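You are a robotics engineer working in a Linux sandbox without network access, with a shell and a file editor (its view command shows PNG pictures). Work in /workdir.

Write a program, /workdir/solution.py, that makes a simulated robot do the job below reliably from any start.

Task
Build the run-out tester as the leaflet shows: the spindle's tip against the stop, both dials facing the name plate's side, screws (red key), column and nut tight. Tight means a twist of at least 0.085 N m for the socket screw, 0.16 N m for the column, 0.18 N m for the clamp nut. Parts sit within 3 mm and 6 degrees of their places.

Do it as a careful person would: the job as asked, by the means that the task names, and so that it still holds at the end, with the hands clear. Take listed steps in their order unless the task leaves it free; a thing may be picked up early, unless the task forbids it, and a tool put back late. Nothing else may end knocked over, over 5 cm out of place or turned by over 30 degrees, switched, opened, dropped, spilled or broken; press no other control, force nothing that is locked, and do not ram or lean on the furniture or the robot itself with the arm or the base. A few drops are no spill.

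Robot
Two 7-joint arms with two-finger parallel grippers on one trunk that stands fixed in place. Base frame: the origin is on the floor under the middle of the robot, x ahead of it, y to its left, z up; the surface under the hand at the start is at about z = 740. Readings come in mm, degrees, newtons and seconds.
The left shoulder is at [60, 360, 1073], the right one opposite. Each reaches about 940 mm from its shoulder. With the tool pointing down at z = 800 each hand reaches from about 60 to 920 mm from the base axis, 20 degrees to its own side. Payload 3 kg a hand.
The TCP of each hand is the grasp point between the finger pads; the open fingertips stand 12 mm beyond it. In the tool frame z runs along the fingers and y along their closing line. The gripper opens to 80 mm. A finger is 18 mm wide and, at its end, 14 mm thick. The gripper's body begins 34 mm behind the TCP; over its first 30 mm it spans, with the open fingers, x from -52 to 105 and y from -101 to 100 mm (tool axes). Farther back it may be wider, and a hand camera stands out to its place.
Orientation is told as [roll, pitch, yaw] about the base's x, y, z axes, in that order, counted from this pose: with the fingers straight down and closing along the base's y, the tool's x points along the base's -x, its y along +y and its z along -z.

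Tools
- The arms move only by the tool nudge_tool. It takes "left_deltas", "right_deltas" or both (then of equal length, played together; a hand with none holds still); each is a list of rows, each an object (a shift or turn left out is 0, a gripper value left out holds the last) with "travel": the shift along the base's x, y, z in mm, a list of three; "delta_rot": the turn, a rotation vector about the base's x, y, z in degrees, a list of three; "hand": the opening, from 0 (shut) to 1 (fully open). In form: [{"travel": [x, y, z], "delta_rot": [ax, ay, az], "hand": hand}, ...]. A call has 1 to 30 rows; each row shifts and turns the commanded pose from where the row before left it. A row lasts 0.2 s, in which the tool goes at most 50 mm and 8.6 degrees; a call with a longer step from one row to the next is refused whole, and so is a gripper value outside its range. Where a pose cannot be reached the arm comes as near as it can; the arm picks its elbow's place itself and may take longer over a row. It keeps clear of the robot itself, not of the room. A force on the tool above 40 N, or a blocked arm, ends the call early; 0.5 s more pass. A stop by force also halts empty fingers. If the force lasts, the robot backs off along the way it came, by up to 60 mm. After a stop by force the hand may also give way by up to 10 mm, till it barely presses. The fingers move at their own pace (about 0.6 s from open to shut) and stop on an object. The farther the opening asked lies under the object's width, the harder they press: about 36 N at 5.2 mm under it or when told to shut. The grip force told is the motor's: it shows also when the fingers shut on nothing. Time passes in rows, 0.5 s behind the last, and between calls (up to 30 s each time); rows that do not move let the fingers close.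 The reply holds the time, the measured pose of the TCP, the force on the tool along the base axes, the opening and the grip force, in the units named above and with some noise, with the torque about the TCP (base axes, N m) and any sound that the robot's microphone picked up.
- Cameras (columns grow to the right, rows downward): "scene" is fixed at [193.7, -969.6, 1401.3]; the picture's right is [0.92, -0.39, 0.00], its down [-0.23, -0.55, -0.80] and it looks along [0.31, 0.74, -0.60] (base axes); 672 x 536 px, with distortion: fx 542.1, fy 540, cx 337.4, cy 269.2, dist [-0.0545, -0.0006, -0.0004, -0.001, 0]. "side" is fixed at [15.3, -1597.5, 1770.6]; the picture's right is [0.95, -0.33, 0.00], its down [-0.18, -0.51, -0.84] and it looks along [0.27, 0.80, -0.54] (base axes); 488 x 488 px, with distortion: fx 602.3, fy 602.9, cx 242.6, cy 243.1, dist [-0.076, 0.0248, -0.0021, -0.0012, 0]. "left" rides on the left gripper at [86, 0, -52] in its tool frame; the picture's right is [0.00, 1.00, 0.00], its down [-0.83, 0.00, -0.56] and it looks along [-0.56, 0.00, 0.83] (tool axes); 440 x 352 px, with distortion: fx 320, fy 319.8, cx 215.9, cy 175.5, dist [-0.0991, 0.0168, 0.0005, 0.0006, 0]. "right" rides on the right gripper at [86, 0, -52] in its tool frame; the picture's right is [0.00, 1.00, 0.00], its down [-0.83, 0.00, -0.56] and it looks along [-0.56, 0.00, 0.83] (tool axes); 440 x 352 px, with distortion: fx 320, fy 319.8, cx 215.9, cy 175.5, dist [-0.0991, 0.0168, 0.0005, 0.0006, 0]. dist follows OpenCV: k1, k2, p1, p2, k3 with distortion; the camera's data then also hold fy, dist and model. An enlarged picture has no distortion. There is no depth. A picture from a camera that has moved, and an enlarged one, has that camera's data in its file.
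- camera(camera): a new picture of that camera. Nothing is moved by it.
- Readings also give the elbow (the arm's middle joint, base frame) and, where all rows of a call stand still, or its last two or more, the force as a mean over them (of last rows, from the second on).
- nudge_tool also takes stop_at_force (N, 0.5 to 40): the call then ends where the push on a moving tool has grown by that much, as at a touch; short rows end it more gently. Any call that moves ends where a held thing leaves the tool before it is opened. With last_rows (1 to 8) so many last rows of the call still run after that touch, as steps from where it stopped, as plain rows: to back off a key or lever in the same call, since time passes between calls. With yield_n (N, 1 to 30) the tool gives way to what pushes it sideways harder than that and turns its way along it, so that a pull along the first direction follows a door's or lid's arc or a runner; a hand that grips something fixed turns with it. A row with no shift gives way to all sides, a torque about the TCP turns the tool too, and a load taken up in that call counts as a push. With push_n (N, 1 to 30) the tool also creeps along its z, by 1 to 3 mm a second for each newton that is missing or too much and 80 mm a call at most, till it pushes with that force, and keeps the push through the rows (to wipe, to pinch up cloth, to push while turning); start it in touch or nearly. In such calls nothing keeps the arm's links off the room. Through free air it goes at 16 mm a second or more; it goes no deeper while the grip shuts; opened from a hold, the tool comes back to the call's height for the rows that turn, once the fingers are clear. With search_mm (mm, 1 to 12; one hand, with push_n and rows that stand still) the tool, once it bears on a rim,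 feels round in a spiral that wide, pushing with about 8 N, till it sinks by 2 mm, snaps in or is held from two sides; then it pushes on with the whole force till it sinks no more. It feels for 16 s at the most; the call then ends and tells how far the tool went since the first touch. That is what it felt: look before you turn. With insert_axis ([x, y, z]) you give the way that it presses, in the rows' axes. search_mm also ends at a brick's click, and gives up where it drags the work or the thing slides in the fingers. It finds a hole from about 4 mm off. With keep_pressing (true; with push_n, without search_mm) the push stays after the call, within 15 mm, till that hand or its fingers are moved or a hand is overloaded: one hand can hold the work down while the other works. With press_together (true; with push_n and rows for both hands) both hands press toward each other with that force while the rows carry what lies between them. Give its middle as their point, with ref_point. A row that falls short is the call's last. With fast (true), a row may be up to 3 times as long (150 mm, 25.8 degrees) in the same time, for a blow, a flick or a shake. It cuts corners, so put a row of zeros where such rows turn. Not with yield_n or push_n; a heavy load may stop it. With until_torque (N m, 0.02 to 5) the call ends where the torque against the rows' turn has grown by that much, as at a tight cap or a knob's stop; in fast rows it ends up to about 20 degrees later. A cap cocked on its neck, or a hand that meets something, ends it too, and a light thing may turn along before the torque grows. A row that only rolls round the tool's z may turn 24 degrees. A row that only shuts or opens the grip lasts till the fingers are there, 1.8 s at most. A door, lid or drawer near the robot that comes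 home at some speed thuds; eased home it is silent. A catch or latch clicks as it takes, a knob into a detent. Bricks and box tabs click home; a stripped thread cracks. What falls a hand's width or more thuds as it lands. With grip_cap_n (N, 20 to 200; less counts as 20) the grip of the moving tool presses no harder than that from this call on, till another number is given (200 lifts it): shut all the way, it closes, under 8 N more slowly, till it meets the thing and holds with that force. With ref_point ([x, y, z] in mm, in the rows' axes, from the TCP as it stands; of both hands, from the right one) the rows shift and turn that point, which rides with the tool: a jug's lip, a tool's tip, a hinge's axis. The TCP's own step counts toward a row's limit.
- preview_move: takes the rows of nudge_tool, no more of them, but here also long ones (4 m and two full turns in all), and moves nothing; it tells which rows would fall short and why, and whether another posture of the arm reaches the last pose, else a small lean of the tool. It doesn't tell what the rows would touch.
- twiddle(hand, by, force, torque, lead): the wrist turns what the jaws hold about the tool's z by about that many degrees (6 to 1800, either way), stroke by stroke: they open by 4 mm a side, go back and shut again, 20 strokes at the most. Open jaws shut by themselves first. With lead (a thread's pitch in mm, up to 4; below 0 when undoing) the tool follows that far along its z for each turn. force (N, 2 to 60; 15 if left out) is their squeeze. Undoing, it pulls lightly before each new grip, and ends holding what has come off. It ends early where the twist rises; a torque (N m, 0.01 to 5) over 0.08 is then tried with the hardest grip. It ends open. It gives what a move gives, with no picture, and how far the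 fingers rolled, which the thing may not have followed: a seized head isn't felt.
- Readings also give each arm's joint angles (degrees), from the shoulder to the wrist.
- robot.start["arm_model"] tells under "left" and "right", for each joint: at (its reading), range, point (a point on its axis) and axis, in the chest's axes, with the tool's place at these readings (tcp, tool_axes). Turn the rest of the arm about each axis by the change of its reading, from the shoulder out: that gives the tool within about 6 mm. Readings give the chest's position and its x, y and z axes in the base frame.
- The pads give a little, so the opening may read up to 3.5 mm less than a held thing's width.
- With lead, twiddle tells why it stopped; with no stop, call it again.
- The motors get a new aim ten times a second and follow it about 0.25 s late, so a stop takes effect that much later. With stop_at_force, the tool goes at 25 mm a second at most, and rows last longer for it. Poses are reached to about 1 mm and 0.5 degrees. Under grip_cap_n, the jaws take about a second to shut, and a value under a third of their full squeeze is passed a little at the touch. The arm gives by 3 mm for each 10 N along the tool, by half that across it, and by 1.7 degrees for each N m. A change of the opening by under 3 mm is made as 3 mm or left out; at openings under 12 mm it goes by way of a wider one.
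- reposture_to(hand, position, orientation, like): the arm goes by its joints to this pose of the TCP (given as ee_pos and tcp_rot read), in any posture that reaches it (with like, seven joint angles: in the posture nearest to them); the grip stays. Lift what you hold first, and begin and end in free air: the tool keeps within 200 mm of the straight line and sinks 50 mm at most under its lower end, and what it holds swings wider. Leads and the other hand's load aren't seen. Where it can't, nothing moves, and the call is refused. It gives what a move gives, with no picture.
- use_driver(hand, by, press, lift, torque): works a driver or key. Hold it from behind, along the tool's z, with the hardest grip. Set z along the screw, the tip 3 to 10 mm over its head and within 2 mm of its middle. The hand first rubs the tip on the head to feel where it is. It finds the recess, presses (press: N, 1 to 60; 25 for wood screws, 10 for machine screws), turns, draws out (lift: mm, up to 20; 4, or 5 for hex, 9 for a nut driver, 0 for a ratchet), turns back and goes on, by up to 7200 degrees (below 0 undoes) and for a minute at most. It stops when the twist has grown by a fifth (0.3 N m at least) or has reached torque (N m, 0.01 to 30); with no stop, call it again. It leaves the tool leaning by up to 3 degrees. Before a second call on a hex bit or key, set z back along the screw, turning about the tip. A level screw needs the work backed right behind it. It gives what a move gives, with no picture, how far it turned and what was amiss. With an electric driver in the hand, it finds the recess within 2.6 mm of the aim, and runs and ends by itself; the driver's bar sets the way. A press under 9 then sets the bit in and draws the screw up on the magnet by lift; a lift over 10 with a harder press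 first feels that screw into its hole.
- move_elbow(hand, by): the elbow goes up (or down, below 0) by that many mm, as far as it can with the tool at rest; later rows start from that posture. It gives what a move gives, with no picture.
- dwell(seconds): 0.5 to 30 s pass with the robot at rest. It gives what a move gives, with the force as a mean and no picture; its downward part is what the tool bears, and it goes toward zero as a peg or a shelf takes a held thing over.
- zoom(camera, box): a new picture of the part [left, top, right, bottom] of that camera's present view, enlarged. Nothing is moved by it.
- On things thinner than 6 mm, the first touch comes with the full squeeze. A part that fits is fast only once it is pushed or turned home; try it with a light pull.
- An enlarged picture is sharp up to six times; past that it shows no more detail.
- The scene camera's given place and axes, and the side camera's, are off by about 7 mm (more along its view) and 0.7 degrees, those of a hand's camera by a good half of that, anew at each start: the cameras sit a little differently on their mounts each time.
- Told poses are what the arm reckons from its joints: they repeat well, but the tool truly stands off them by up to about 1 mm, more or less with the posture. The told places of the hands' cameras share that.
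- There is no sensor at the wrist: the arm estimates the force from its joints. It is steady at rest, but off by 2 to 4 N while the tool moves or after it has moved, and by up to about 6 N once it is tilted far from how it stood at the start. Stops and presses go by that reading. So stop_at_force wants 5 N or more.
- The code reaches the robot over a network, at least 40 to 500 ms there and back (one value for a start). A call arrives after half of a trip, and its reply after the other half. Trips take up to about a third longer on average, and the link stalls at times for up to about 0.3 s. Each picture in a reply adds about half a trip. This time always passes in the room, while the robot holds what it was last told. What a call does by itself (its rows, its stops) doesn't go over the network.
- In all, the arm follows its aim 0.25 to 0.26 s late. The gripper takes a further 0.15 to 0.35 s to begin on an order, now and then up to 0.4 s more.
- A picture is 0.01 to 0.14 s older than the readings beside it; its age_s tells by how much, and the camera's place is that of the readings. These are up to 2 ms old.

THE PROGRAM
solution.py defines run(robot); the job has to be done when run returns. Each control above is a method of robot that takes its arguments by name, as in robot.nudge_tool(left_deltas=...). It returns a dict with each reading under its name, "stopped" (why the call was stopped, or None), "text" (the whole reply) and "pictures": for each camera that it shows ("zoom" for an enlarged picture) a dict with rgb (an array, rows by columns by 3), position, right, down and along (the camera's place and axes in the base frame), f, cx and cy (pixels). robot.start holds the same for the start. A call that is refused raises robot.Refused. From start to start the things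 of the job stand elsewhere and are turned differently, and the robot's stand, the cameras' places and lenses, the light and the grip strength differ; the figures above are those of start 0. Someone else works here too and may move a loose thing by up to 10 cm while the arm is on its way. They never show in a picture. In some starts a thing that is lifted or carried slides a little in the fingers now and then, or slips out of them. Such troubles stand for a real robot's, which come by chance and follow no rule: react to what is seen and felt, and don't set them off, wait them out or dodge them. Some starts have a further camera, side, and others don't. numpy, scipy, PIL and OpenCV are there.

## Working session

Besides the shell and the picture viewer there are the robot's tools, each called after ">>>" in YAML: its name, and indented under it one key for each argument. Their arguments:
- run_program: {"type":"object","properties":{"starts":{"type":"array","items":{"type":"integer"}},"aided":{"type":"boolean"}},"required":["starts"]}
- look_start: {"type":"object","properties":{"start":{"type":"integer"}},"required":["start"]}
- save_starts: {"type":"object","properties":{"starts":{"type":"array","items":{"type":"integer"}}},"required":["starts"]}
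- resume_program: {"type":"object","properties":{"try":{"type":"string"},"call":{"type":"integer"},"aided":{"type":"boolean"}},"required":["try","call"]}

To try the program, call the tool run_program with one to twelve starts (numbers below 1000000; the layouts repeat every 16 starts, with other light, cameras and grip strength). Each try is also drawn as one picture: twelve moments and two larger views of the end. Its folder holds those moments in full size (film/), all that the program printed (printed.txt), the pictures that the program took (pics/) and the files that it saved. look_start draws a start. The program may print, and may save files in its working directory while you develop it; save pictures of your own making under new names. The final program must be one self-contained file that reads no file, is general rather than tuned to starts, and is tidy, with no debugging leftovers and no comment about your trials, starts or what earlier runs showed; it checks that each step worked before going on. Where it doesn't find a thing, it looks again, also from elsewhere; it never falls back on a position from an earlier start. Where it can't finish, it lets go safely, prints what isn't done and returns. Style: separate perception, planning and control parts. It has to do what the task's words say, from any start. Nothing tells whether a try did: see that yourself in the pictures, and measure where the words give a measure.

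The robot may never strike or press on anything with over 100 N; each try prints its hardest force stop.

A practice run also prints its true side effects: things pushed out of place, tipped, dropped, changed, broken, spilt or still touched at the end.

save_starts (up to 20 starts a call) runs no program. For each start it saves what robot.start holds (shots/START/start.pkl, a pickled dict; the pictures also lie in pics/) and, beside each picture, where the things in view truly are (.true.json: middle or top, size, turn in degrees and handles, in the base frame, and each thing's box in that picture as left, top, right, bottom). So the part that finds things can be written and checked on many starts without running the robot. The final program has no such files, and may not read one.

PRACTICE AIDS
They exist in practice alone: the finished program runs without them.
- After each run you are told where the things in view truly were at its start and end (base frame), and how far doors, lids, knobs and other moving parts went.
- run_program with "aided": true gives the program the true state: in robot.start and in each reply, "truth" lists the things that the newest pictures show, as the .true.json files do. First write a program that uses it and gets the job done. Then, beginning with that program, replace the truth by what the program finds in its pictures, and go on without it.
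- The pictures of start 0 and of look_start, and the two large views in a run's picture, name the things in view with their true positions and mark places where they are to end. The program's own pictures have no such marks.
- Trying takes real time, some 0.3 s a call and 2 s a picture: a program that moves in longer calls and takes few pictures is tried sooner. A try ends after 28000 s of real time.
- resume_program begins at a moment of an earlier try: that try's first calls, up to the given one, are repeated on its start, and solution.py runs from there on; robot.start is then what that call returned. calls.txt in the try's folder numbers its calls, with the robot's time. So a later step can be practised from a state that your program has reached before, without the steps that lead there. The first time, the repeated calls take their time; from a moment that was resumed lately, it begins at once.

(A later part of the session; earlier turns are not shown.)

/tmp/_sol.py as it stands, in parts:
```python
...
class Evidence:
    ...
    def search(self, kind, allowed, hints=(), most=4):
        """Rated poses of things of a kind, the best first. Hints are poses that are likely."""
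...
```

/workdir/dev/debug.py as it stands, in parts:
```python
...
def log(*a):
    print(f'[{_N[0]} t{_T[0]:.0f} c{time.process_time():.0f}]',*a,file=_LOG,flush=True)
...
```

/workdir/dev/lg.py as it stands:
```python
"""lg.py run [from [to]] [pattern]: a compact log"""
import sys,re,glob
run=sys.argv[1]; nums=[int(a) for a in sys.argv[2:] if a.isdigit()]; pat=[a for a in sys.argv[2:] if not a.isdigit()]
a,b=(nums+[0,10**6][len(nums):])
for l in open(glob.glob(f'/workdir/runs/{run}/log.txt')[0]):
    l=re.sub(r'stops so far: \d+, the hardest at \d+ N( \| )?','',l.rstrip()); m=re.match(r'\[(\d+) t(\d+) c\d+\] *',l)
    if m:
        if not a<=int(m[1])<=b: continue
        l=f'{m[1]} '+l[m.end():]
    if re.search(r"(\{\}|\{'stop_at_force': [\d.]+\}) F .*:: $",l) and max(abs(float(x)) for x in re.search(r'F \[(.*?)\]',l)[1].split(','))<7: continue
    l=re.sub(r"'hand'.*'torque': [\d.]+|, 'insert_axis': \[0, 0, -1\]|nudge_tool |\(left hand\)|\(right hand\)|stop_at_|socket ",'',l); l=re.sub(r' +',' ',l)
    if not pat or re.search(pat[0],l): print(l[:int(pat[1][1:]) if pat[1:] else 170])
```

```bash
cd /workdir && ls runs/042_start108 | grep -v state_
python dev/lg.py 042_start103 . "stopped|\! " x210 | grep -v "FORCE;" | head -60
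```

```text
calls.txt
film
film.png
first.pkl
log.txt
pics
printed.txt
solution.py
start.pkl
views.pklTraceback (most recent call last):
  File "/workdir/dev/lg.py", line 12, in <module>
    if not pat or re.search(pat[0],l): print(l[:int(pat[1][1:]) if pat[1:] else 170])
                                                ~~~^^^^^^^^^^^^
ValueError: invalid literal for int() with base 10: 'topped|\\! '
```

```bash
cd /workdir && python dev/lg.py 042_start103 "N |N\)|stopped|! " x260 | grep -v "FORCE;" | head -70
```

```text
122 l 25 {} F [-1.0, 1.4, 0.7] Tz 0.18 w 0.0 z 912.1 yaw -9 :: heard: thud | stopped in row 14 : the held thing left the tool;
124 ! follow the screw has slipped out
124 ! travel the screw has slipped out
124 ! put the screw has slipped out
164 reposture_to l 0 {} F [1.9, -0.4, 0.2] Tz 0.03 w 0.0 z 916.2 yaw -17 :: heard: thud | stopped : the held thing left the tool;
166 ! travel the screw has slipped out
166 ! put the screw has slipped out
479 r 3 {'push_n': 12, 'search_mm': 4} F [1.2, 0.8, 0.2] Tz 0.0 w 8.7 z 784.9 yaw 176 :: the right tool went since the first touch: [-3.3, -0.1, -11.1] | stopped in row 3 : it sank and bears again, or is held from two sides;
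519 ! enter the key has slid in the fingers
520 ! finish the key has slid in the fingers
527 reposture_to l 0 {} F [-0.7, -1.1, 0.6] Tz -0.03 w 0.0 z 939.7 yaw 37 :: heard: thud | stopped : the held thing left the tool;
529 ! travel the key has slipped out
529 ! finish the key has slipped out
630 ! the screw's is not to be seen
631 ! finish the screw's is not to be seen
638 reposture_to r 0 {} F [1.4, 0.4, 0.3] Tz -0.01 w 0.0 z 941.8 yaw -52 :: stopped : the held thing left the tool;
640 ! travel the key has slipped out
640 ! finish the key has slipped out
748 ! enter the key has slid in the fingers
749 ! finish the key has slid in the fingers
756 l 1 {} F [0.1, -1.3, 0.4] Tz 0.01 w 0.0 z 969.6 yaw 33 :: heard: thud | stopped in row 1 : the held thing left the tool;
758 ! follow the key has slipped out
758 ! travel the key has slipped out
758 ! finish the key has slipped out
794 ! travel the right arm did not arrive (None)
794 ! finish the right arm did not arrive (None)
795 ! follow the left arm did not arrive
795 ! travel the left arm did not arrive
811 ! alarm the key is not where it was
811 ! sight the key is not where it was
811 ! finish the key is not where it was
819 ! alarm the key is not where it was
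819 ! sight the key is not where it was
823 l 2 {} F [-0.2, 0.7, 2.6] Tz 0.08 w 4.6 z 872.5 yaw 39 :: stopped in row 2 : the force on the tool passed its limit at 103 N (the readings are from after the stop);
823 ! follow the left arm did not arrive
823 ! travel the left arm did not arrive
842 ! close_in the key was missed
842 ! finish the key was missed
864 ! close_in the key was missed
864 ! finish the key was missed
877 ! close_in the key was missed
892 ! alarm the vee board is not where it was
892 ! refit the vee board is not where it was
897 ! alarm the vee board is not where it was
897 ! refit the vee board is not where it was
906 l 2 {} F [-0.7, 0.3, 2.7] Tz -0.01 w 17.7 z 812.6 yaw 168 :: stopped in row 2 : the force on the tool passed its limit at 64 N (the readings are from after the stop);
908 ! close_in the key was missed
908 ! finish the key was missed
998 ! enter the key has slid in the fingers
999 ! finish the key has slid in the fingers
1285 ! finish the key was not found
```

```bash
cd /workdir && python dev/lg.py 042_start103 490 830 . x200 | grep -v "refit\|offset\|move_elbow\|key_stroke\|shows" | sed 's/np.float64//g' | head -120
```

```text
493 sight 1.17 [-0.7 -0.3 0.5] 0.6
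496 gripped w 14.5 missed [-0.1 -0.5 0.4] F [ 1. -0.5 1.3]
498 in_hand 0.71 [0.3, 0.1, 0.3] [-0.2 0.2 0.2]
504 in_hand 0.58 [-0.1, 0.1, 0.7] [0.1 0.6 0.2]
505 0.195 [-0.04 0.02 -0.11] 36 tip [ 1.8 0.5 108.8]
507 0.173 [ 0.11 -0.02 -0.93] 36 tip [ 0.5 0.5 108.8]
507 found [531.7 100.7 776.9] [ 0.1 0.2 -0.5]
509 l 11 {'force': 6.0} F [1.1, 0.5, 0.4] Tz -0.05 w 14.5 z 886.0 yaw -104 :: stopped in row 9 : FORCE;
509 felt [ 1.1 0.5 107.9] [1.1 0.5 0.4]
511 0.189 [ 0.02 -0. 1.67] 36 tip [ 1.1 0.3 107.9]
513 enter True (0, 0) z777.8 q7 66.7 [ 0.4 0.5 -2.8] F [-0.4 -1.1 0.6]
517 0.170 [ 0.06 -0.02 0.52] 9 tip [ 5. -0.4 107.7]
519 l 4 {} F [-1.9, -0.8, 24.6] Tz -0.05 w 14.3 z 891.4 yaw 69 ::
519 ! enter the key has slid in the fingers
520 ! finish the key has slid in the fingers
525 ===== finish screw 27min
527 reposture_to l 0 {} F [-0.7, -1.1, 0.6] Tz -0.03 w 0.0 z 939.7 yaw 37 :: heard: thud | stopped : the held thing left the tool;
528 dwell r 0 {'seconds': 1.0} F [1.8, -1.2, -0.2] Tz -0.01 w 21.6 z 1263.5 yaw 27 ::
529 ! travel the key has slipped out
529 ! finish the key has slipped out
535 ===== finish screw 27min
545 confirm key True 1.02 None [599.3, 504.5, 757.5] z[-0.11, -0.99, 0.05] yaw174
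545 confirm key True 1.02 None [599.3, 504.5, 757.5] z[-0.11, -0.99, 0.05] yaw174
545 plan key 6.8 l w5 o17 lean3 c0.0 G[0.0, -6.0, 70.0] | r w15 o27 lean0 c0.0 G[0.0, 0.0, 108.0] | HO lean52 [420. 0. 860.]
549 sight 0.93 [-0.3 0.1 1.7] 2.6
552 gripped w 4.1 missed [ 0.3 -0.3 0.4] F [ 0.2 -1. 1.5]
554 in_hand 0.64 [-1.9, 0.3, -0.2] [-0.1 -0.2 0.4]
559 in_hand 0.53 [-0.3, 0.0, 1.1] [-0.1 1. -0.1]
562 sight 0.91 [-0.2 0.1 1.8] 2.3
565 gripped w 14.6 missed [ 0.4 -0.1 0.3] F [ 1.3 -1.5 -0.9]
570 in_hand 0.50 [-1.6, -0.0, 3.0] [-1.4 0.4 -0. ]
576 in_hand 0.57 [-0.1, -0.0, -0.0] [ 0.1 -0.1 0. ]
577 0.181 [-0.07 -0.11 -1.13] 12 tip [ -0.4 2.3 110.7]
579 0.167 [ 0.05 0.04 -1.43] 12 tip [ -0.5 2.4 110.7]
579 found [532. 101.4 777.3] [ 0. -0.1 -1.3]
581 r 11 {'force': 6.0} F [1.1, -1.0, 0.7] Tz 0.08 w 14.5 z 885.2 yaw 125 :: stopped in row 11 : FORCE;
581 felt [ 1.7 2.4 106.7] [ 1.1 -1. 0.7]
584 0.171 [ 0.22 -0.09 0.68] 12 tip [ 1.2 2.3 106.7]
586 enter True (0, 0) z777.6 q7 -152.7 [-0.4 -0.3 -2.8] F [ 0. -0.6 1.6]
590 0.172 [ 0.02 -0.02 -0.15] 57 tip [ 1.1 1.5 106.7]
592 enter True (0, 0) z776.9 q7 -138.8 [-0.2 -0.1 -2.5] F [1.3 0.3 1.2]
596 0.159 [ 0.06 -0.07 1.12] 30 tip [ 0.9 1.4 106.7]
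598 enter True (0, 0) z776.8 q7 -169.6 [ 0. -0.5 -0.8] F [ 0.6 -1.3 4.9]
602 0.159 [ 0.04 -0.05 -1.65] 57 tip [ 1. 0.6 106.7]
604 enter True (0, 0) z775.3 q7 -140.0 [ 0.1 0.1 -2.5] F [2.1 1.4 2.8]
608 0.166 [ 0.06 -0.07 -1.05] 57 tip [ 0.7 0.6 106.7]
610 enter True (0, 0) z774.2 q7 -140.8 [ 0.1 -0.4 -2. ] F [0.1 0.1 4.1]
614 0.161 [ 0.22 -0.27 -0.14] 0 tip [ 0.3 0.7 106.7]
616 enter True (0, 0) z773.5 q7 -143.8 [ 0.1 -0.3 -2.1] F [1. 0.2 1.9]
620 0.166 [-0.02 0.03 -0.13] 0 tip [ 0.1 0.5 106.7]
622 enter True (0, 0) z772.8 q7 -144.1 [ 0.1 -0.2 -2.2] F [ 0.6 -0.6 2.5]
626 0.168 [ 0.14 -0.17 -1.13] 0 tip [ 1.2 0.7 106.7]
628 r 3 {} F [3.1, -2.3, 8.5] Tz 0.02 w 14.5 z 879.4 yaw -180 ::
628 enter False (0, 0) z771.6 q7 -145.2 [1.3 0. 1.1] F [ 3.1 -2.3 8.5]
630 ! the screw's is not to be seen
631 ! finish the screw's is not to be seen
636 ===== finish screw 34min
638 reposture_to r 0 {} F [1.4, 0.4, 0.3] Tz -0.01 w 0.0 z 941.8 yaw -52 :: stopped : the held thing left the tool;
639 dwell r 0 {'seconds': 1.0} F [0.8, -0.7, -0.2] Tz 0.01 w 0.0 z 941.5 yaw -53 ::
640 ! travel the key has slipped out
640 ! finish the key has slipped out
647 ===== finish screw 34min
653 confirm key False 0.11 None [619.9, -435.5, 806.0] z[0.02, -0.02, 1.0] yaw127
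664 confirm key True 0.78 None [632.0, -276.3, 765.6] z[0.52, -0.82, 0.23] yaw24
664 plan key None
664 aside key 5.1 r w16 o28 lean15 c0.1 G[10.0, 12.0, 107.0] | r w16 o28 lean19 c0.3 G[10.0, 12.0, 107.0]
668 sight 0.90 [-0.4 0.5 1.4] 0.6
671 gripped w 17.5 missed [-0.5 -0.1 0.2] F [1.1 0.4 1.1]
678 r 8 {'force': 6.0} F [2.4, 0.2, 0.0] Tz 0.0 w 17.3 z 772.3 yaw -62 :: stopped in row 8 : FORCE;
686 confirm key True 0.94 None [632.0, -206.6, 758.6] z[-0.87, -0.5, 0.01] yaw120
686 plan key 6.8 r w5 o17 lean3 c1.1 G[0.0, -6.0, 70.0] | l w15 o27 lean0 c0.0 G[0.0, 0.0, 108.0] | HO lean52 [420. 0. 860.]
690 sight 0.65 [-0.9 -0.5 0.8] 1.6
693 gripped w 4.2 missed [ 0.3 -0.2 -0.2] F [ 1.5 -0.1 0.9]
695 in_hand 0.57 [-2.5, 0.1, 2.2] [-0.2 -5.3 0.1]
700 in_hand 0.61 [0.1, -0.0, 0.3] [ 0. -0.1 -0. ]
703 sight 0.73 [0.8 0. 1.3] 3.3
706 gripped w 14.5 missed [ 0.2 0.2 -0. ] F [ 0.3 -0.1 1.7]
711 in_hand 0.51 [0.1, -0.2, 0.7] [ 1.4 -0.3 0.3]
717 in_hand 0.54 [0.1, 0.2, 0.3] [-0.1 0.3 0.1]
718 0.181 [ 0.03 -0.02 -3.62] 0 tip [ 1. -2.4 108.5]
720 0.169 [ 0.05 -0.01 -3.51] 0 tip [ 0.7 -2.1 108.5]
720 found [531.7 100.5 772. ] [ 0.1 -0.1 -3.6]
722 l 11 {'force': 6.0} F [1.4, -0.5, -0.6] Tz 0.07 w 14.5 z 881.8 yaw -104 :: stopped in row 8 : FORCE;
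722 felt [ 0.7 -2.1 108.6] [ 1.4 -0.5 -0.6]
724 0.191 [ 0.05 -0.01 1.08] 0 tip [ 0.7 -2.6 108.6]
726 enter True (0, 0) z772.5 q7 89.9 [ 0.4 0.3 -2.9] F [1.6 2.2 0.4]
733 height 0.58 0.52
733 ===== finish screw 39min
739 in_hand 0.58 [-0.2, 0.0, 0.4] [-0.8 0.1 -0.2]
740 0.196 [-0.08 0.14 -0.34] 36 tip [ 0.9 -1. 109. ]
742 0.194 [ 0.04 -0.03 -0.72] 36 tip [ 0.5 -0.8 109. ]
742 found [524.8 13.1 777.7] [ 0. 0.2 -0.5]
744 l 11 {'force': 6.0} F [0.2, 0.5, 0.6] Tz 0.03 w 14.5 z 887.3 yaw -134 :: stopped in row 8 : FORCE;
744 felt [ 0.9 -0.8 108.4] [0.2 0.5 0.6]
746 0.174 [-0.19 0.08 -0.59] 33 tip [ 4.2 -0.4 108.3]
748 l 4 {} F [-1.1, 0.2, 20.3] Tz 0.04 w 14.3 z 891.6 yaw 33 ::
748 ! enter the key has slid in the fingers
749 ! finish the key has slid in the fingers
754 ===== finish screw 40min
756 l 1 {} F [0.1, -1.3, 0.4] Tz 0.01 w 0.0 z 969.6 yaw 33 :: heard: thud | stopped in row 1 : the held thing left the tool;
757 dwell r 0 {'seconds': 1.0} F [1.0, 0.1, 0.3] Tz -0.02 w 12.2 z 1263.9 yaw 33 ::
758 ! follow the key has slipped out
758 ! travel the key has slipped out
758 ! finish the key has slipped out
761 ===== finish screw 40min
766 confirm key False 0.17 None [557.6, 558.6, 806.1] z[0.02, 0.02, 1.0] yaw33
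777 confirm key True 0.85 None [716.8, 645.1, 797.6] z[0.0, 0.0, -1.0] yaw-161
777 plan key 8.0 l w5 o17 lean45 c1.3 G[0.0, -2.0, 68.0] | r w15 o27 lean0 c0.0 G[0.0, 0.0, 108.0] | HO lean79 [420. 0. 900.]
782 sight 1.29 [-1. 0.5 0.5] 0.5
785 gripped w 4.6 missed [-0.4 -0.7 -0.2] F [-0.1 -0.5 1.3]
787 in_hand 0.35 [3.1, 0.0, 0.8] [-0.4 -4.9 -0.1]
793 in_hand 0.35 [2.2, -0.0, 1.7] [-0.2 3.4 0. ]
794 reposture_to r 0 {} F [4.3, -24.5, 7.9] Tz 0.81 w 28.1 z 913.8 yaw -178 ::
794 ! travel the right arm did not arrive (None)
794 ! finish the right arm did not arrive (None)
795 l 2 {} F [2.5, 12.8, -2.4] Tz 0.2 w 7.3 z 933.8 yaw -26 ::
795 ! follow the left arm did not arrive
795 ! travel the left arm did not arrive
801 ===== finish screw 42min
801 pass_on 5.0 l w5 o12 lean0 c0.0 G[0.0, -7.0, 70.0] | r w15 o27 lean0 c0.0 G[0.0, 0.0, 108.0] | HO lean79 [420. 0. 900.]
```

```bash
cd /workdir && python dev/rv.py 042_start103:517:517:key 042_start103:630:630:key 042_start103:746:746:key 042_start103:777:793:key 042_start103:805:830:key; python dev/lg.py 042_start103 801 910 . x200 | grep -v "offset\|move_elbow\|key_stroke\|shows" | sed 's/np.float64//g' | head -70
```

```text
801 refit base 0.57 [0.9 0.2 0.4] [-0.12 0.07 -0.09]
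801 ===== finish screw 42min
801 pass_on 5.0 l w5 o12 lean0 c0.0 G[0.0, -7.0, 70.0] | r w15 o27 lean0 c0.0 G[0.0, 0.0, 108.0] | HO lean79 [420. 0. 900.]
807 in_hand 0.14 [0.0, -0.0, -0.0] [0. 0. 0.]
811 in_hand 0.09 [0.0, -0.0, -0.0] [0. 0. 0.]
811 ! alarm the key is not where it was
811 ! sight the key is not where it was
811 ! finish the key is not where it was
811 pass_on 7.3 l w5 o12 lean79 c0.0 G[0.0, -7.0, 70.0] | r w15 o27 lean15 c0.4 G[1.0, 0.0, 107.0] | HO lean69 [420. 0. 860.]
815 in_hand 0.21 [0.0, -0.0, -0.0] [0. 0. 0.]
819 in_hand 0.04 [0.0, -0.0, -0.0] [0. 0. 0.]
819 ! alarm the key is not where it was
819 ! sight the key is not where it was
823 l 2 {} F [-0.2, 0.7, 2.6] Tz 0.08 w 4.6 z 872.5 yaw 39 :: stopped in row 2 : the force on the tool passed its limit at 103 N (the readings are from after the stop);
823 ! follow the left arm did not arrive
823 ! travel the left arm did not arrive
827 refit base 0.43 [ 0.1 0.2 -0.7] [-0.06 -0.04 -0.01]
827 ===== finish screw 44min
827 pass_on 5.0 l w5 o12 lean0 c0.0 G[0.0, -7.0, 70.0] | r w15 o27 lean0 c0.0 G[0.0, 0.0, 108.0] | HO lean79 [420. 0. 900.]
833 in_hand 0.13 [0.0, -0.0, -0.0] [0. 0. 0.]
837 in_hand 0.07 [0.0, -0.0, -0.0] [0. 0. 0.]
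837 alarm waived key
837 sight -0.62 [0. 0. 0.] 0.0
842 ! close_in the key was missed
842 ! finish the key was missed
849 refit base 0.56 [-0.5 -0.3 0.7] [0.06 0.04 0.04]
849 ===== finish screw 45min
849 pass_on 5.0 l w5 o12 lean0 c0.0 G[0.0, -7.0, 70.0] | r w15 o27 lean0 c0.0 G[0.0, 0.0, 108.0] | HO lean79 [420. 0. 900.]
855 in_hand 0.13 [0.0, -0.0, -0.0] [0. 0. 0.]
859 in_hand 0.06 [0.0, -0.0, -0.0] [0. 0. 0.]
859 alarm waived key
859 sight -0.66 [0. 0. 0.] 0.0
864 ! close_in the key was missed
864 ! finish the key was missed
864 pass_on 7.3 l w5 o12 lean79 c0.0 G[0.0, -7.0, 70.0] | r w15 o27 lean15 c0.4 G[1.0, 0.0, 107.0] | HO lean69 [420. 0. 860.]
868 in_hand 0.21 [0.0, -0.0, -0.0] [0. 0. 0.]
872 in_hand 0.03 [0.0, -0.0, -0.0] [0. 0. 0.]
872 alarm waived key
872 sight -0.49 [0. 0. 0.] 0.0
877 ! close_in the key was missed
884 l 8 {'force': 6.0} F [1.6, 0.0, 0.4] Tz 0.13 w 4.6 z 795.5 yaw -5 :: stopped in row 8 : FORCE;
885 l 1 {} F [2.0, -0.1, 1.6] Tz 0.11 w 17.7 z 795.4 yaw -5 :: heard: thud
890 refit base 0.46 [-0.5 -0.1 -0.6] [ 0.02 -0.14 -0.11]
890 ===== finish screw 47min
892 ! alarm the vee board is not where it was
892 ! refit the vee board is not where it was
897 ! alarm the vee board is not where it was
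897 ! refit the vee board is not where it was
900 confirm key True 0.73 None [542.5, 375.2, 757.4] z[-0.98, 0.21, 0.05] yaw78
900 confirm key True 0.73 None [542.5, 375.2, 757.4] z[-0.98, 0.21, 0.05] yaw78
900 plan key 7.5 l w5 o17 lean3 c1.0 G[0.0, -8.0, 70.0] | r w15 o27 lean0 c0.0 G[0.0, 0.0, 108.0] | HO lean52 [420. 0. 860.]
905 sight 0.45 [-0.6 0.6 1.4] 2.2
906 l 2 {} F [-0.7, 0.3, 2.7] Tz -0.01 w 17.7 z 812.6 yaw 168 :: stopped in row 2 : the force on the tool passed its limit at 64 N (the readings are from after the stop);
907 l 13 {'force': 10.0} F [-2.4, 0.8, 1.5] Tz 0.01 w 17.7 z 812.1 yaw 168 :: stopped in row 3 : FORCE;
908 ! close_in the key was missed
908 ! finish the key was missed
```

View /tmp/m.png

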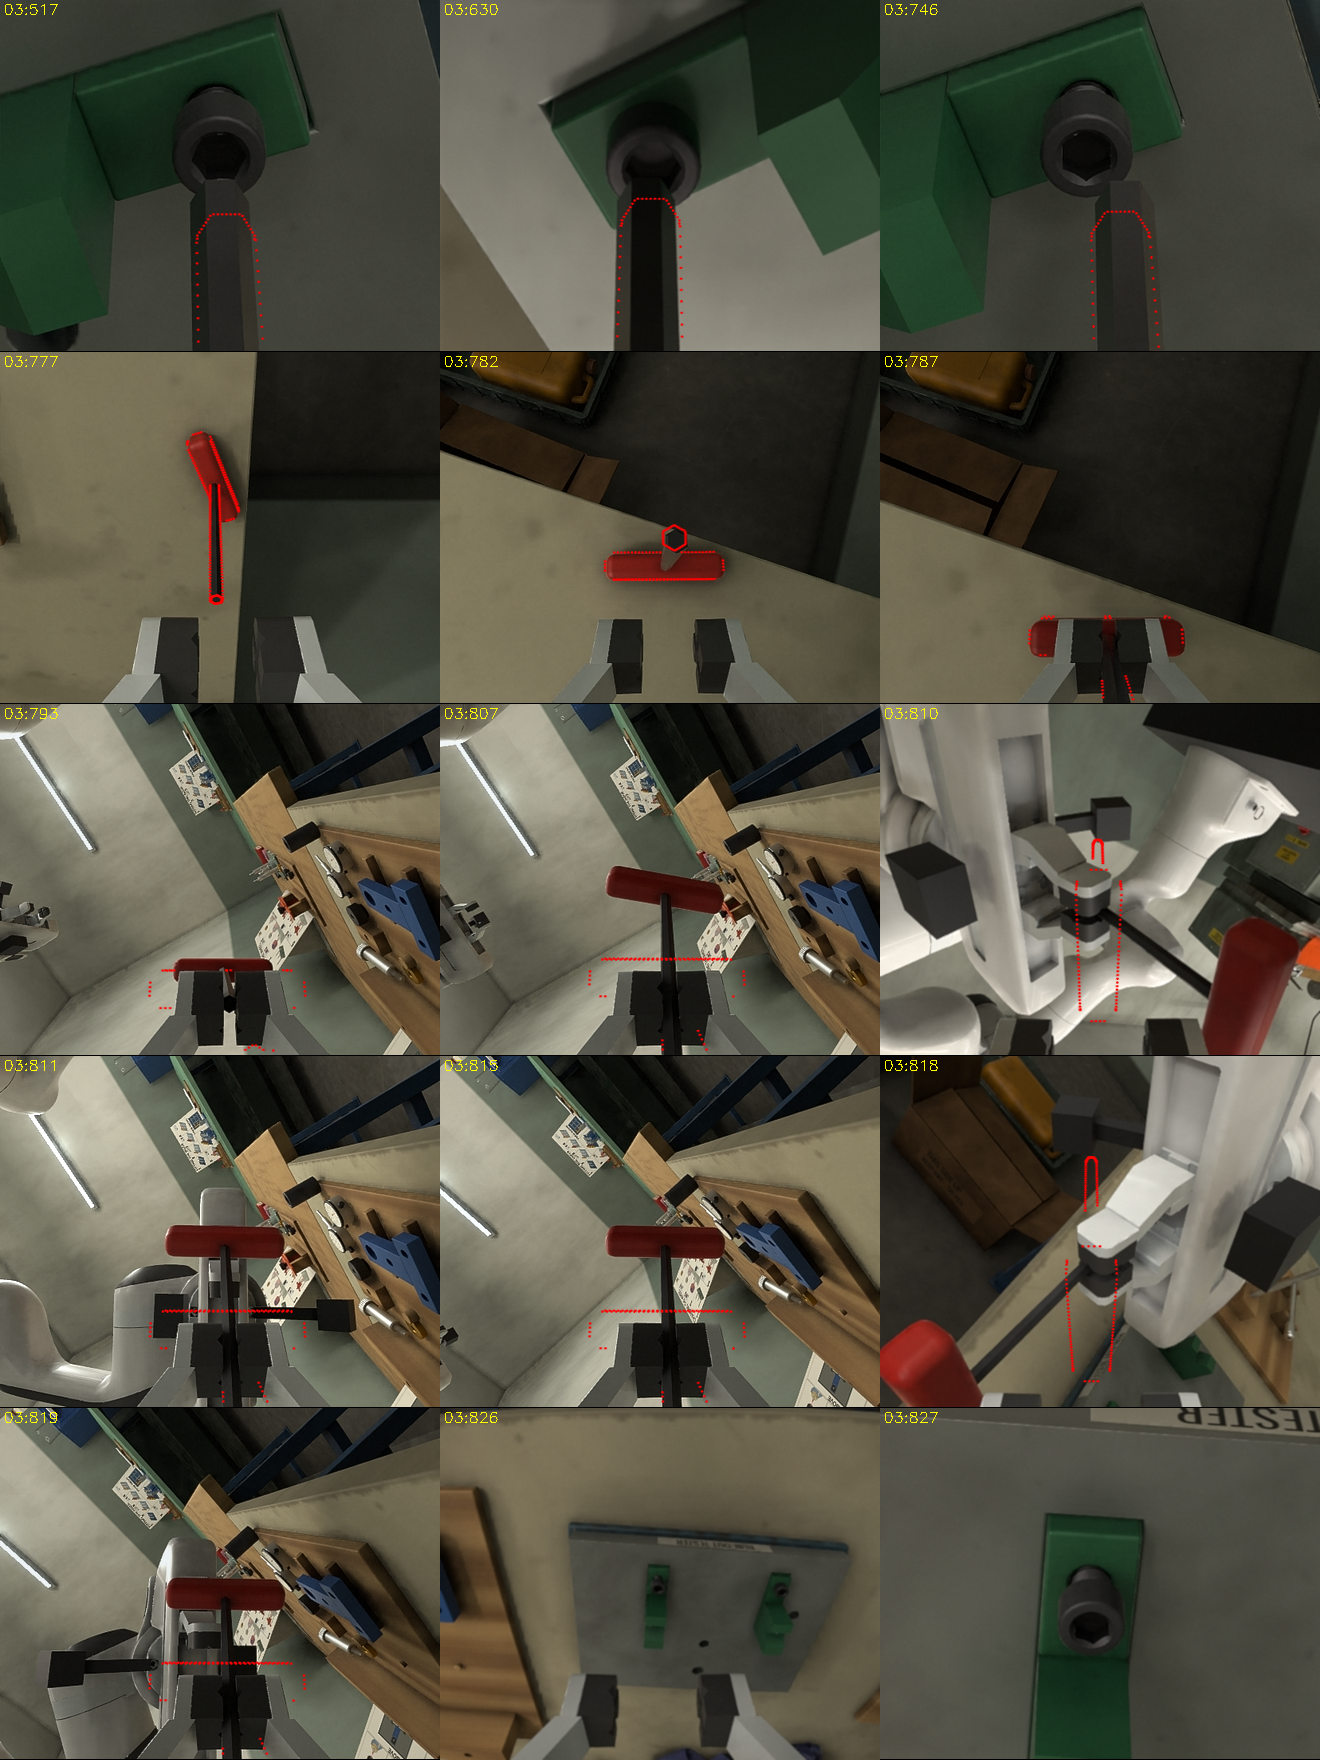

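```bash
cd /workdir && for s in 108 106 107 116 105; do echo == $s; python dev/lg.py 042_start$s . x170 | sed 's/np.float64//g' | sed -n '/===== put gauge arm/,$p' | grep "=====\|offset\|strokes\|stroke \|shows gauge\|shows dial\|height\|lowered\|force': 6\|! " | awk '/stroke /{c++; if(c>2&&c%6)next} {print}' | cut -c1-130 | head -$([ $s = 108 ] && echo 60 || echo 0); done; python - <<'EOF'
import glob,re
for f in sorted(glob.glob('/workdir/runs/04[12]_*/log.txt')):
    cur=None; o=[]
    for l in open(f):
        m=re.search(r'===== (.*?) \d+min',l)
        if m: cur=m[1]
        m=re.search(r'\] offset \[(.*?)\]',l)
        if m and cur=='put dial': o.append([round(float(x),1) for x in m[1].split()][:2])
    print(f.split('/')[3],o)
EOF
```

```text
== 108
773 ===== put gauge arm 53min
799 offset [0.66 0.89 0. ]
802 lowered [-0.1 0.2 -0.3] [ 0.1 -0.1 -0.1] F [-1.8 -1. 1.2]
806 shows gauge arm True 0.58
806 ===== put washer 55min
825 offset [-0.31 -0.78 -0. ]
829 lowered [-0.2 -0.5 2. ] [ 0.3 -0.2 -0. ] F [-0.3 0.9 1. ]
833 ===== put clamp nut 56min
853 offset [-0.47 0.39 0. ]
856 lowered [ 0.4 -0.5 -0.3] [-0.2 -0.1 -0.1] F [-0.7 1.3 0.4]
861 ===== finish clamp nut 58min
869 strokes left 112.5 [387.0, 3.7, 830.3] z[0.19, 0.93, -0.31] yaw-101
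874 height 7.7 0.61
881 stroke 10 0.29 113 False Tz 0.03 0.06 F [-1.0, 1.0, -0.0] w 31.0
885 stroke 10 0.29 19 True Tz -0.12 -0.09 F [-1.0, 1.0, -0.0] w 31.2
901 stroke 10 0.29 113 False Tz 0.1 0.06 F [-1.0, -0.0, 0.0] w 31.2
925 stroke 10 0.29 113 False Tz -0.02 -0.06 F [-0.0, 1.0, -1.0] w 30.6
949 stroke 4 0.29 113 False Tz 0.02 -0.01 F [-2.0, 1.0, -2.0] w 31.2
974 height 0.38 0.55
977 ===== put dial 69min
1016 offset [-0.32 0.38 -0. ]
1020 lowered [-1. -0.4 -0.6] [-0. -0.4 -0.1] F [-0.2 -0.4 0.8]
1024 shows dial True 0.59
1024 ===== put dial 72min
1061 offset [-1.54 -0.4 -0. ]
1066 ! lower the dial did not go in
1066 ! put the dial did not go in
1066 ===== put dial 75min
1070 offset [ 3.78 0.36 -0. ]
1074 lowered [ 1.7 -0.1 0.4] [-0.2 -0.1 -0.4] F [ 0.3 -0.6 1.9]
1078 shows dial True 0.51
1078 ===== inspect 76min
1086 shows dial False 0.42
1089 shows dial False 0.21
1092 shows dial False 0.34
1092 shows dial False 0.34
1095 shows dial True 0.57
1095 ! inspect a part has left its place
1095 ===== put dial 77min
1377 offset [ 5.05 -2.64 -0. ]
1381 offset [ 4.54 -2.4 -0. ]
1385 lowered [-0.8 -0.1 0.9] [ 0.2 -0.3 0.1] F [-1.4 0.6 0.2]
1389 shows dial True 0.60
1389 ===== inspect 92min
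1395 shows dial True 0.65
1398 shows dial True 0.66
1407 offset [-0.99 -0.34 -0. ]
== 106
== 107
== 116
== 105
041_start100 [[-1.5, 0.3], [-1.0, -1.0]]
041_start101 []
041_start102 [[-0.4, 0.2], [0.7, 0.4]]
041_start104 [[-0.1, 0.1], [0.3, -0.5]]
041_start109 [[0.3, 0.2], [-0.1, -0.5]]
041_start111 [[1.0, -1.5], [1.9, -0.5]]
041_start96 [[0.5, 1.5], [-0.3, 0.5]]
041_start97 []
041_start98 [[-0.1, 0.9], [-0.1, 0.3]]
041_start99 [[0.1, 0.1], [0.5, -0.6]]
042_start103 []
042_start105 [[3.5, -1.5], [3.0, 0.4]]
042_start106 [[-1.3, -0.3], [-1.4, -1.6]]
042_start107 [[0.5, -0.2], [1.8, 1.3]]
042_start108 [[-0.3, 0.4], [-1.5, -0.4], [3.8, 0.4], [5.0, -2.6], [4.5, -2.4]]
042_start110 [[-0.8, 1.0], [-1.1, 0.3]]
042_start112 [[-0.2, -0.6], [0.7, -1.5]]
042_start113 [[-0.5, 0.5], [-0.8, -0.5]]
042_start116 [[-1.4, 0.5], [-1.0, -0.9]]
042_start117 [[0.2, -0.4], [-0.3, -0.2]]
```

```bash
cd /workdir && wc -l src/*
```

```text
    12 src/00_head.py
   311 src/10_geometry.py
   188 src/20_models.py
    78 src/25_leaflet.py
   220 src/30_view.py
   121 src/35_fit.py
   431 src/40_search.py
    21 src/45_socket.py
   117 src/50_kinematics.py
   175 src/55_world.py
   459 src/60_grasps.py
   124 src/70_control.py
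   157 src/75_motion.py
   501 src/80_looking.py
   150 src/85_handling.py
   130 src/88_fitting.py
   185 src/89_tightening.py
   176 src/90_task.py
  3556 total
```

```bash
cd /workdir && cat src/90_task.py
```

```text
# ======================================================================================
# The job
# ======================================================================================

ATTEMPTS = 9        # at each step
SETBACKS = 45       # in all


class Job:
    """Works through the leaflet. What comes next follows from what is done, so a step that comes undone is repeated."""

    def __init__(self, robot):
        self.rig, self.world = Rig(robot), World()
        self.mover = Mover(self.rig, self.world)
        self.eyes = Eyes(self.rig, self.world, self.mover)
        self.handler = Handler(self.rig, self.world, self.mover, self.eyes)
        self.fitter = Fitter(self.rig, self.world, self.mover, self.eyes, self.handler)
        self.tightener = Tightener(self.rig, self.world, self.mover, self.eyes, self.fitter)
        self.steps = leaflet_steps()
        self.seats = [seat for seats in self.steps for seat in seats]
        self.surveyed = self.key_out = self.inspected = False
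        self.tried = Counter()

    @property
    def key(self):
        return self.world.loose(KEY)[0]

    def seat_of(self, kind):
        return next(seat for seat in self.seats if seat.kind is kind)

    def open_steps(self):
        """What is still to do, in order: (words, action, the seat that it is about, if any)."""
        if not self.surveyed:
            yield "find the base and the parts", self.survey, ()
        for seats in self.steps:
            for seat in seats:
                if seat.part is None:
                    yield f"put in the {seat.kind.name}", self.put, (seat,)
            for seat in seats:
                if not seat.finished and (seat.thread or seat.kind is SPINDLE):
                    words = f"tighten the {seat.kind.name}" if seat.thread else "push the spindle against the stop"
                    yield words, self.finish, (seat,)
            if seats[0].kind is SCREW and self.key_out:
                yield "put the key back", self.stow_key, ()
        if not self.inspected:
            yield "check the finished tester", self.inspect, ()

    def run(self):
        failures = Counter()
        for words, action, seats in iter(lambda: next(self.open_steps(), None), None):
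            try:
                action(*seats)
            except Setback as setback:
                print(f"Could not {words}: {setback}.")
                failures[action, seats] += 1
                if failures[action, seats] >= ATTEMPTS or sum(failures.values()) >= SETBACKS:
                    break
                self.recover(seats, thorough=failures[action, seats] % 2 == 0)
        self.withdraw()
        undone = [words for words, _, _ in self.open_steps()]
        print("Not done: " + "; ".join(undone) + "." if undone else "The run-out tester is built.")

    # ---- the steps

    def survey(self):
        self.eyes.survey()
        self.surveyed = True

    def put(self, seat):
        for arm in self.rig.arms:
            if arm.load is self.key:
                self.empty(arm)
        if seat.kind is ARM and not self.audit([self.seat_of(SPINDLE)]):
            raise Failure("the spindle, which the gauge arm would cover, has left its place")
        base, held = self.world.base, [arm.load for arm in self.rig.arms]

        def within(part, limits):
            return part.T is not None and part not in held and \
                any((np.array(unlike(part.kind, part.T, base.T @ T)) < limits).all() for T in seat.rests(seat.loose))

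        part = min(self.world.loose(seat.kind),
                   key=lambda each: (not within(each, (20, 180)), each not in held, self.tried[each], each.T is None))
        self.tried[part] += 1
        if within(part, (20, 180)):
            self.eyes.locate(part)
        if not within(part, (2, 4)):
            contact = self.fitter.put_in(part, seat)
            if seat.by_hand:
                self.tightener.start_thread(contact)
            self.fitter.release(contact, base, seat.rests)
        self.note(seat, part)

    def finish(self, seat):
        if seat.kind is SPINDLE:
            self.fitter.push_home(seat)
        elif seat.by_hand:
            self.tightener.tighten(seat, self.seat_of(ARM))
        else:
            self.key_out = True
            self.tightener.drive(seat, self.key)
        seat.finished = True
        for clamped in self.seats:
            if seat.kind is NUT and clamped.sag is not None:
                clamped.part.T = self.world.base.T @ clamped.T

    def stow_key(self):
        """The tester does not depend on this, so after a second try the key is left lying."""
        self.tried[KEY] += 1
        self.key_out = self.tried[KEY] < 2
        self.fitter.stow(self.key)
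        self.key_out = False

    def inspect(self):
        spindle = self.seat_of(SPINDLE)
        if not self.audit(self.seats):
            raise Failure("a part has left its place")
        if not self.eyes.finds_at(spindle.part, self.world.base, [spindle.T]):
            raise Failure("the spindle does not lie in both vee blocks")
        if self.eyes.slid_by(spindle.part) > 1.5:
            spindle.finished = False
            raise Failure("the spindle has left the stop")
        self.inspected = True

    def note(self, seat, part):
        """Notes which part, if any, is in a seat."""
        seat.part, seat.finished = part, False
        self.world.built = [seat.part for seat in self.seats if seat.part]

    # ---- when something has gone wrong

    def audit(self, seats):
        """Looks whether the parts that are neither screwed tight nor shut in are in their seats; tells whether all are."""
        base = self.world.base
        for seat in seats:
            shut_in = any(other.kind is CAPTOR.get(seat.kind) for other in self.world.built)
            if seat.part and not shut_in and not (seat.thread and seat.finished) and \
                    not self.eyes.finds_at(seat.part, base, seat.rests(inverse(base.T) @ seat.part.T)):
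                self.note(seat, None)
        return all(seat.part for seat in seats)

    def recover(self, seats, thorough):
        """Gets the hands clear and the picture of the bench right again, above all at some seats."""
        for arm in self.rig.arms:
            with contextlib.suppress(Setback):
                self.mover.get_clear(arm)
        with contextlib.suppress(Setback):
            self.eyes.find_strays()
        for arm in self.rig.arms:
            if arm.load and thorough:
                self.empty(arm)
        with contextlib.suppress(Setback):
            self.audit(self.seats if thorough else seats)

    def empty(self, arm):
        """Frees a hand: the key goes back into its block if it can, all else is laid down."""
        with contextlib.suppress(Setback):
            if arm.load.kind is KEY:
                self.fitter.stow(arm.load)
        with contextlib.suppress(Setback):
            if arm.load:
                self.handler.put_down(arm)

    def withdraw(self):
        """Lays down what the hands still hold, and takes them up and away."""
        for arm in self.rig.arms:
            with contextlib.suppress(Setback):
                self.mover.get_clear(arm)
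            if arm.load:
                self.empty(arm)
        for arm in self.rig.arms:
            with contextlib.suppress(Setback):
                self.mover.park(arm)


def run(robot):
    Job(robot).run()
```

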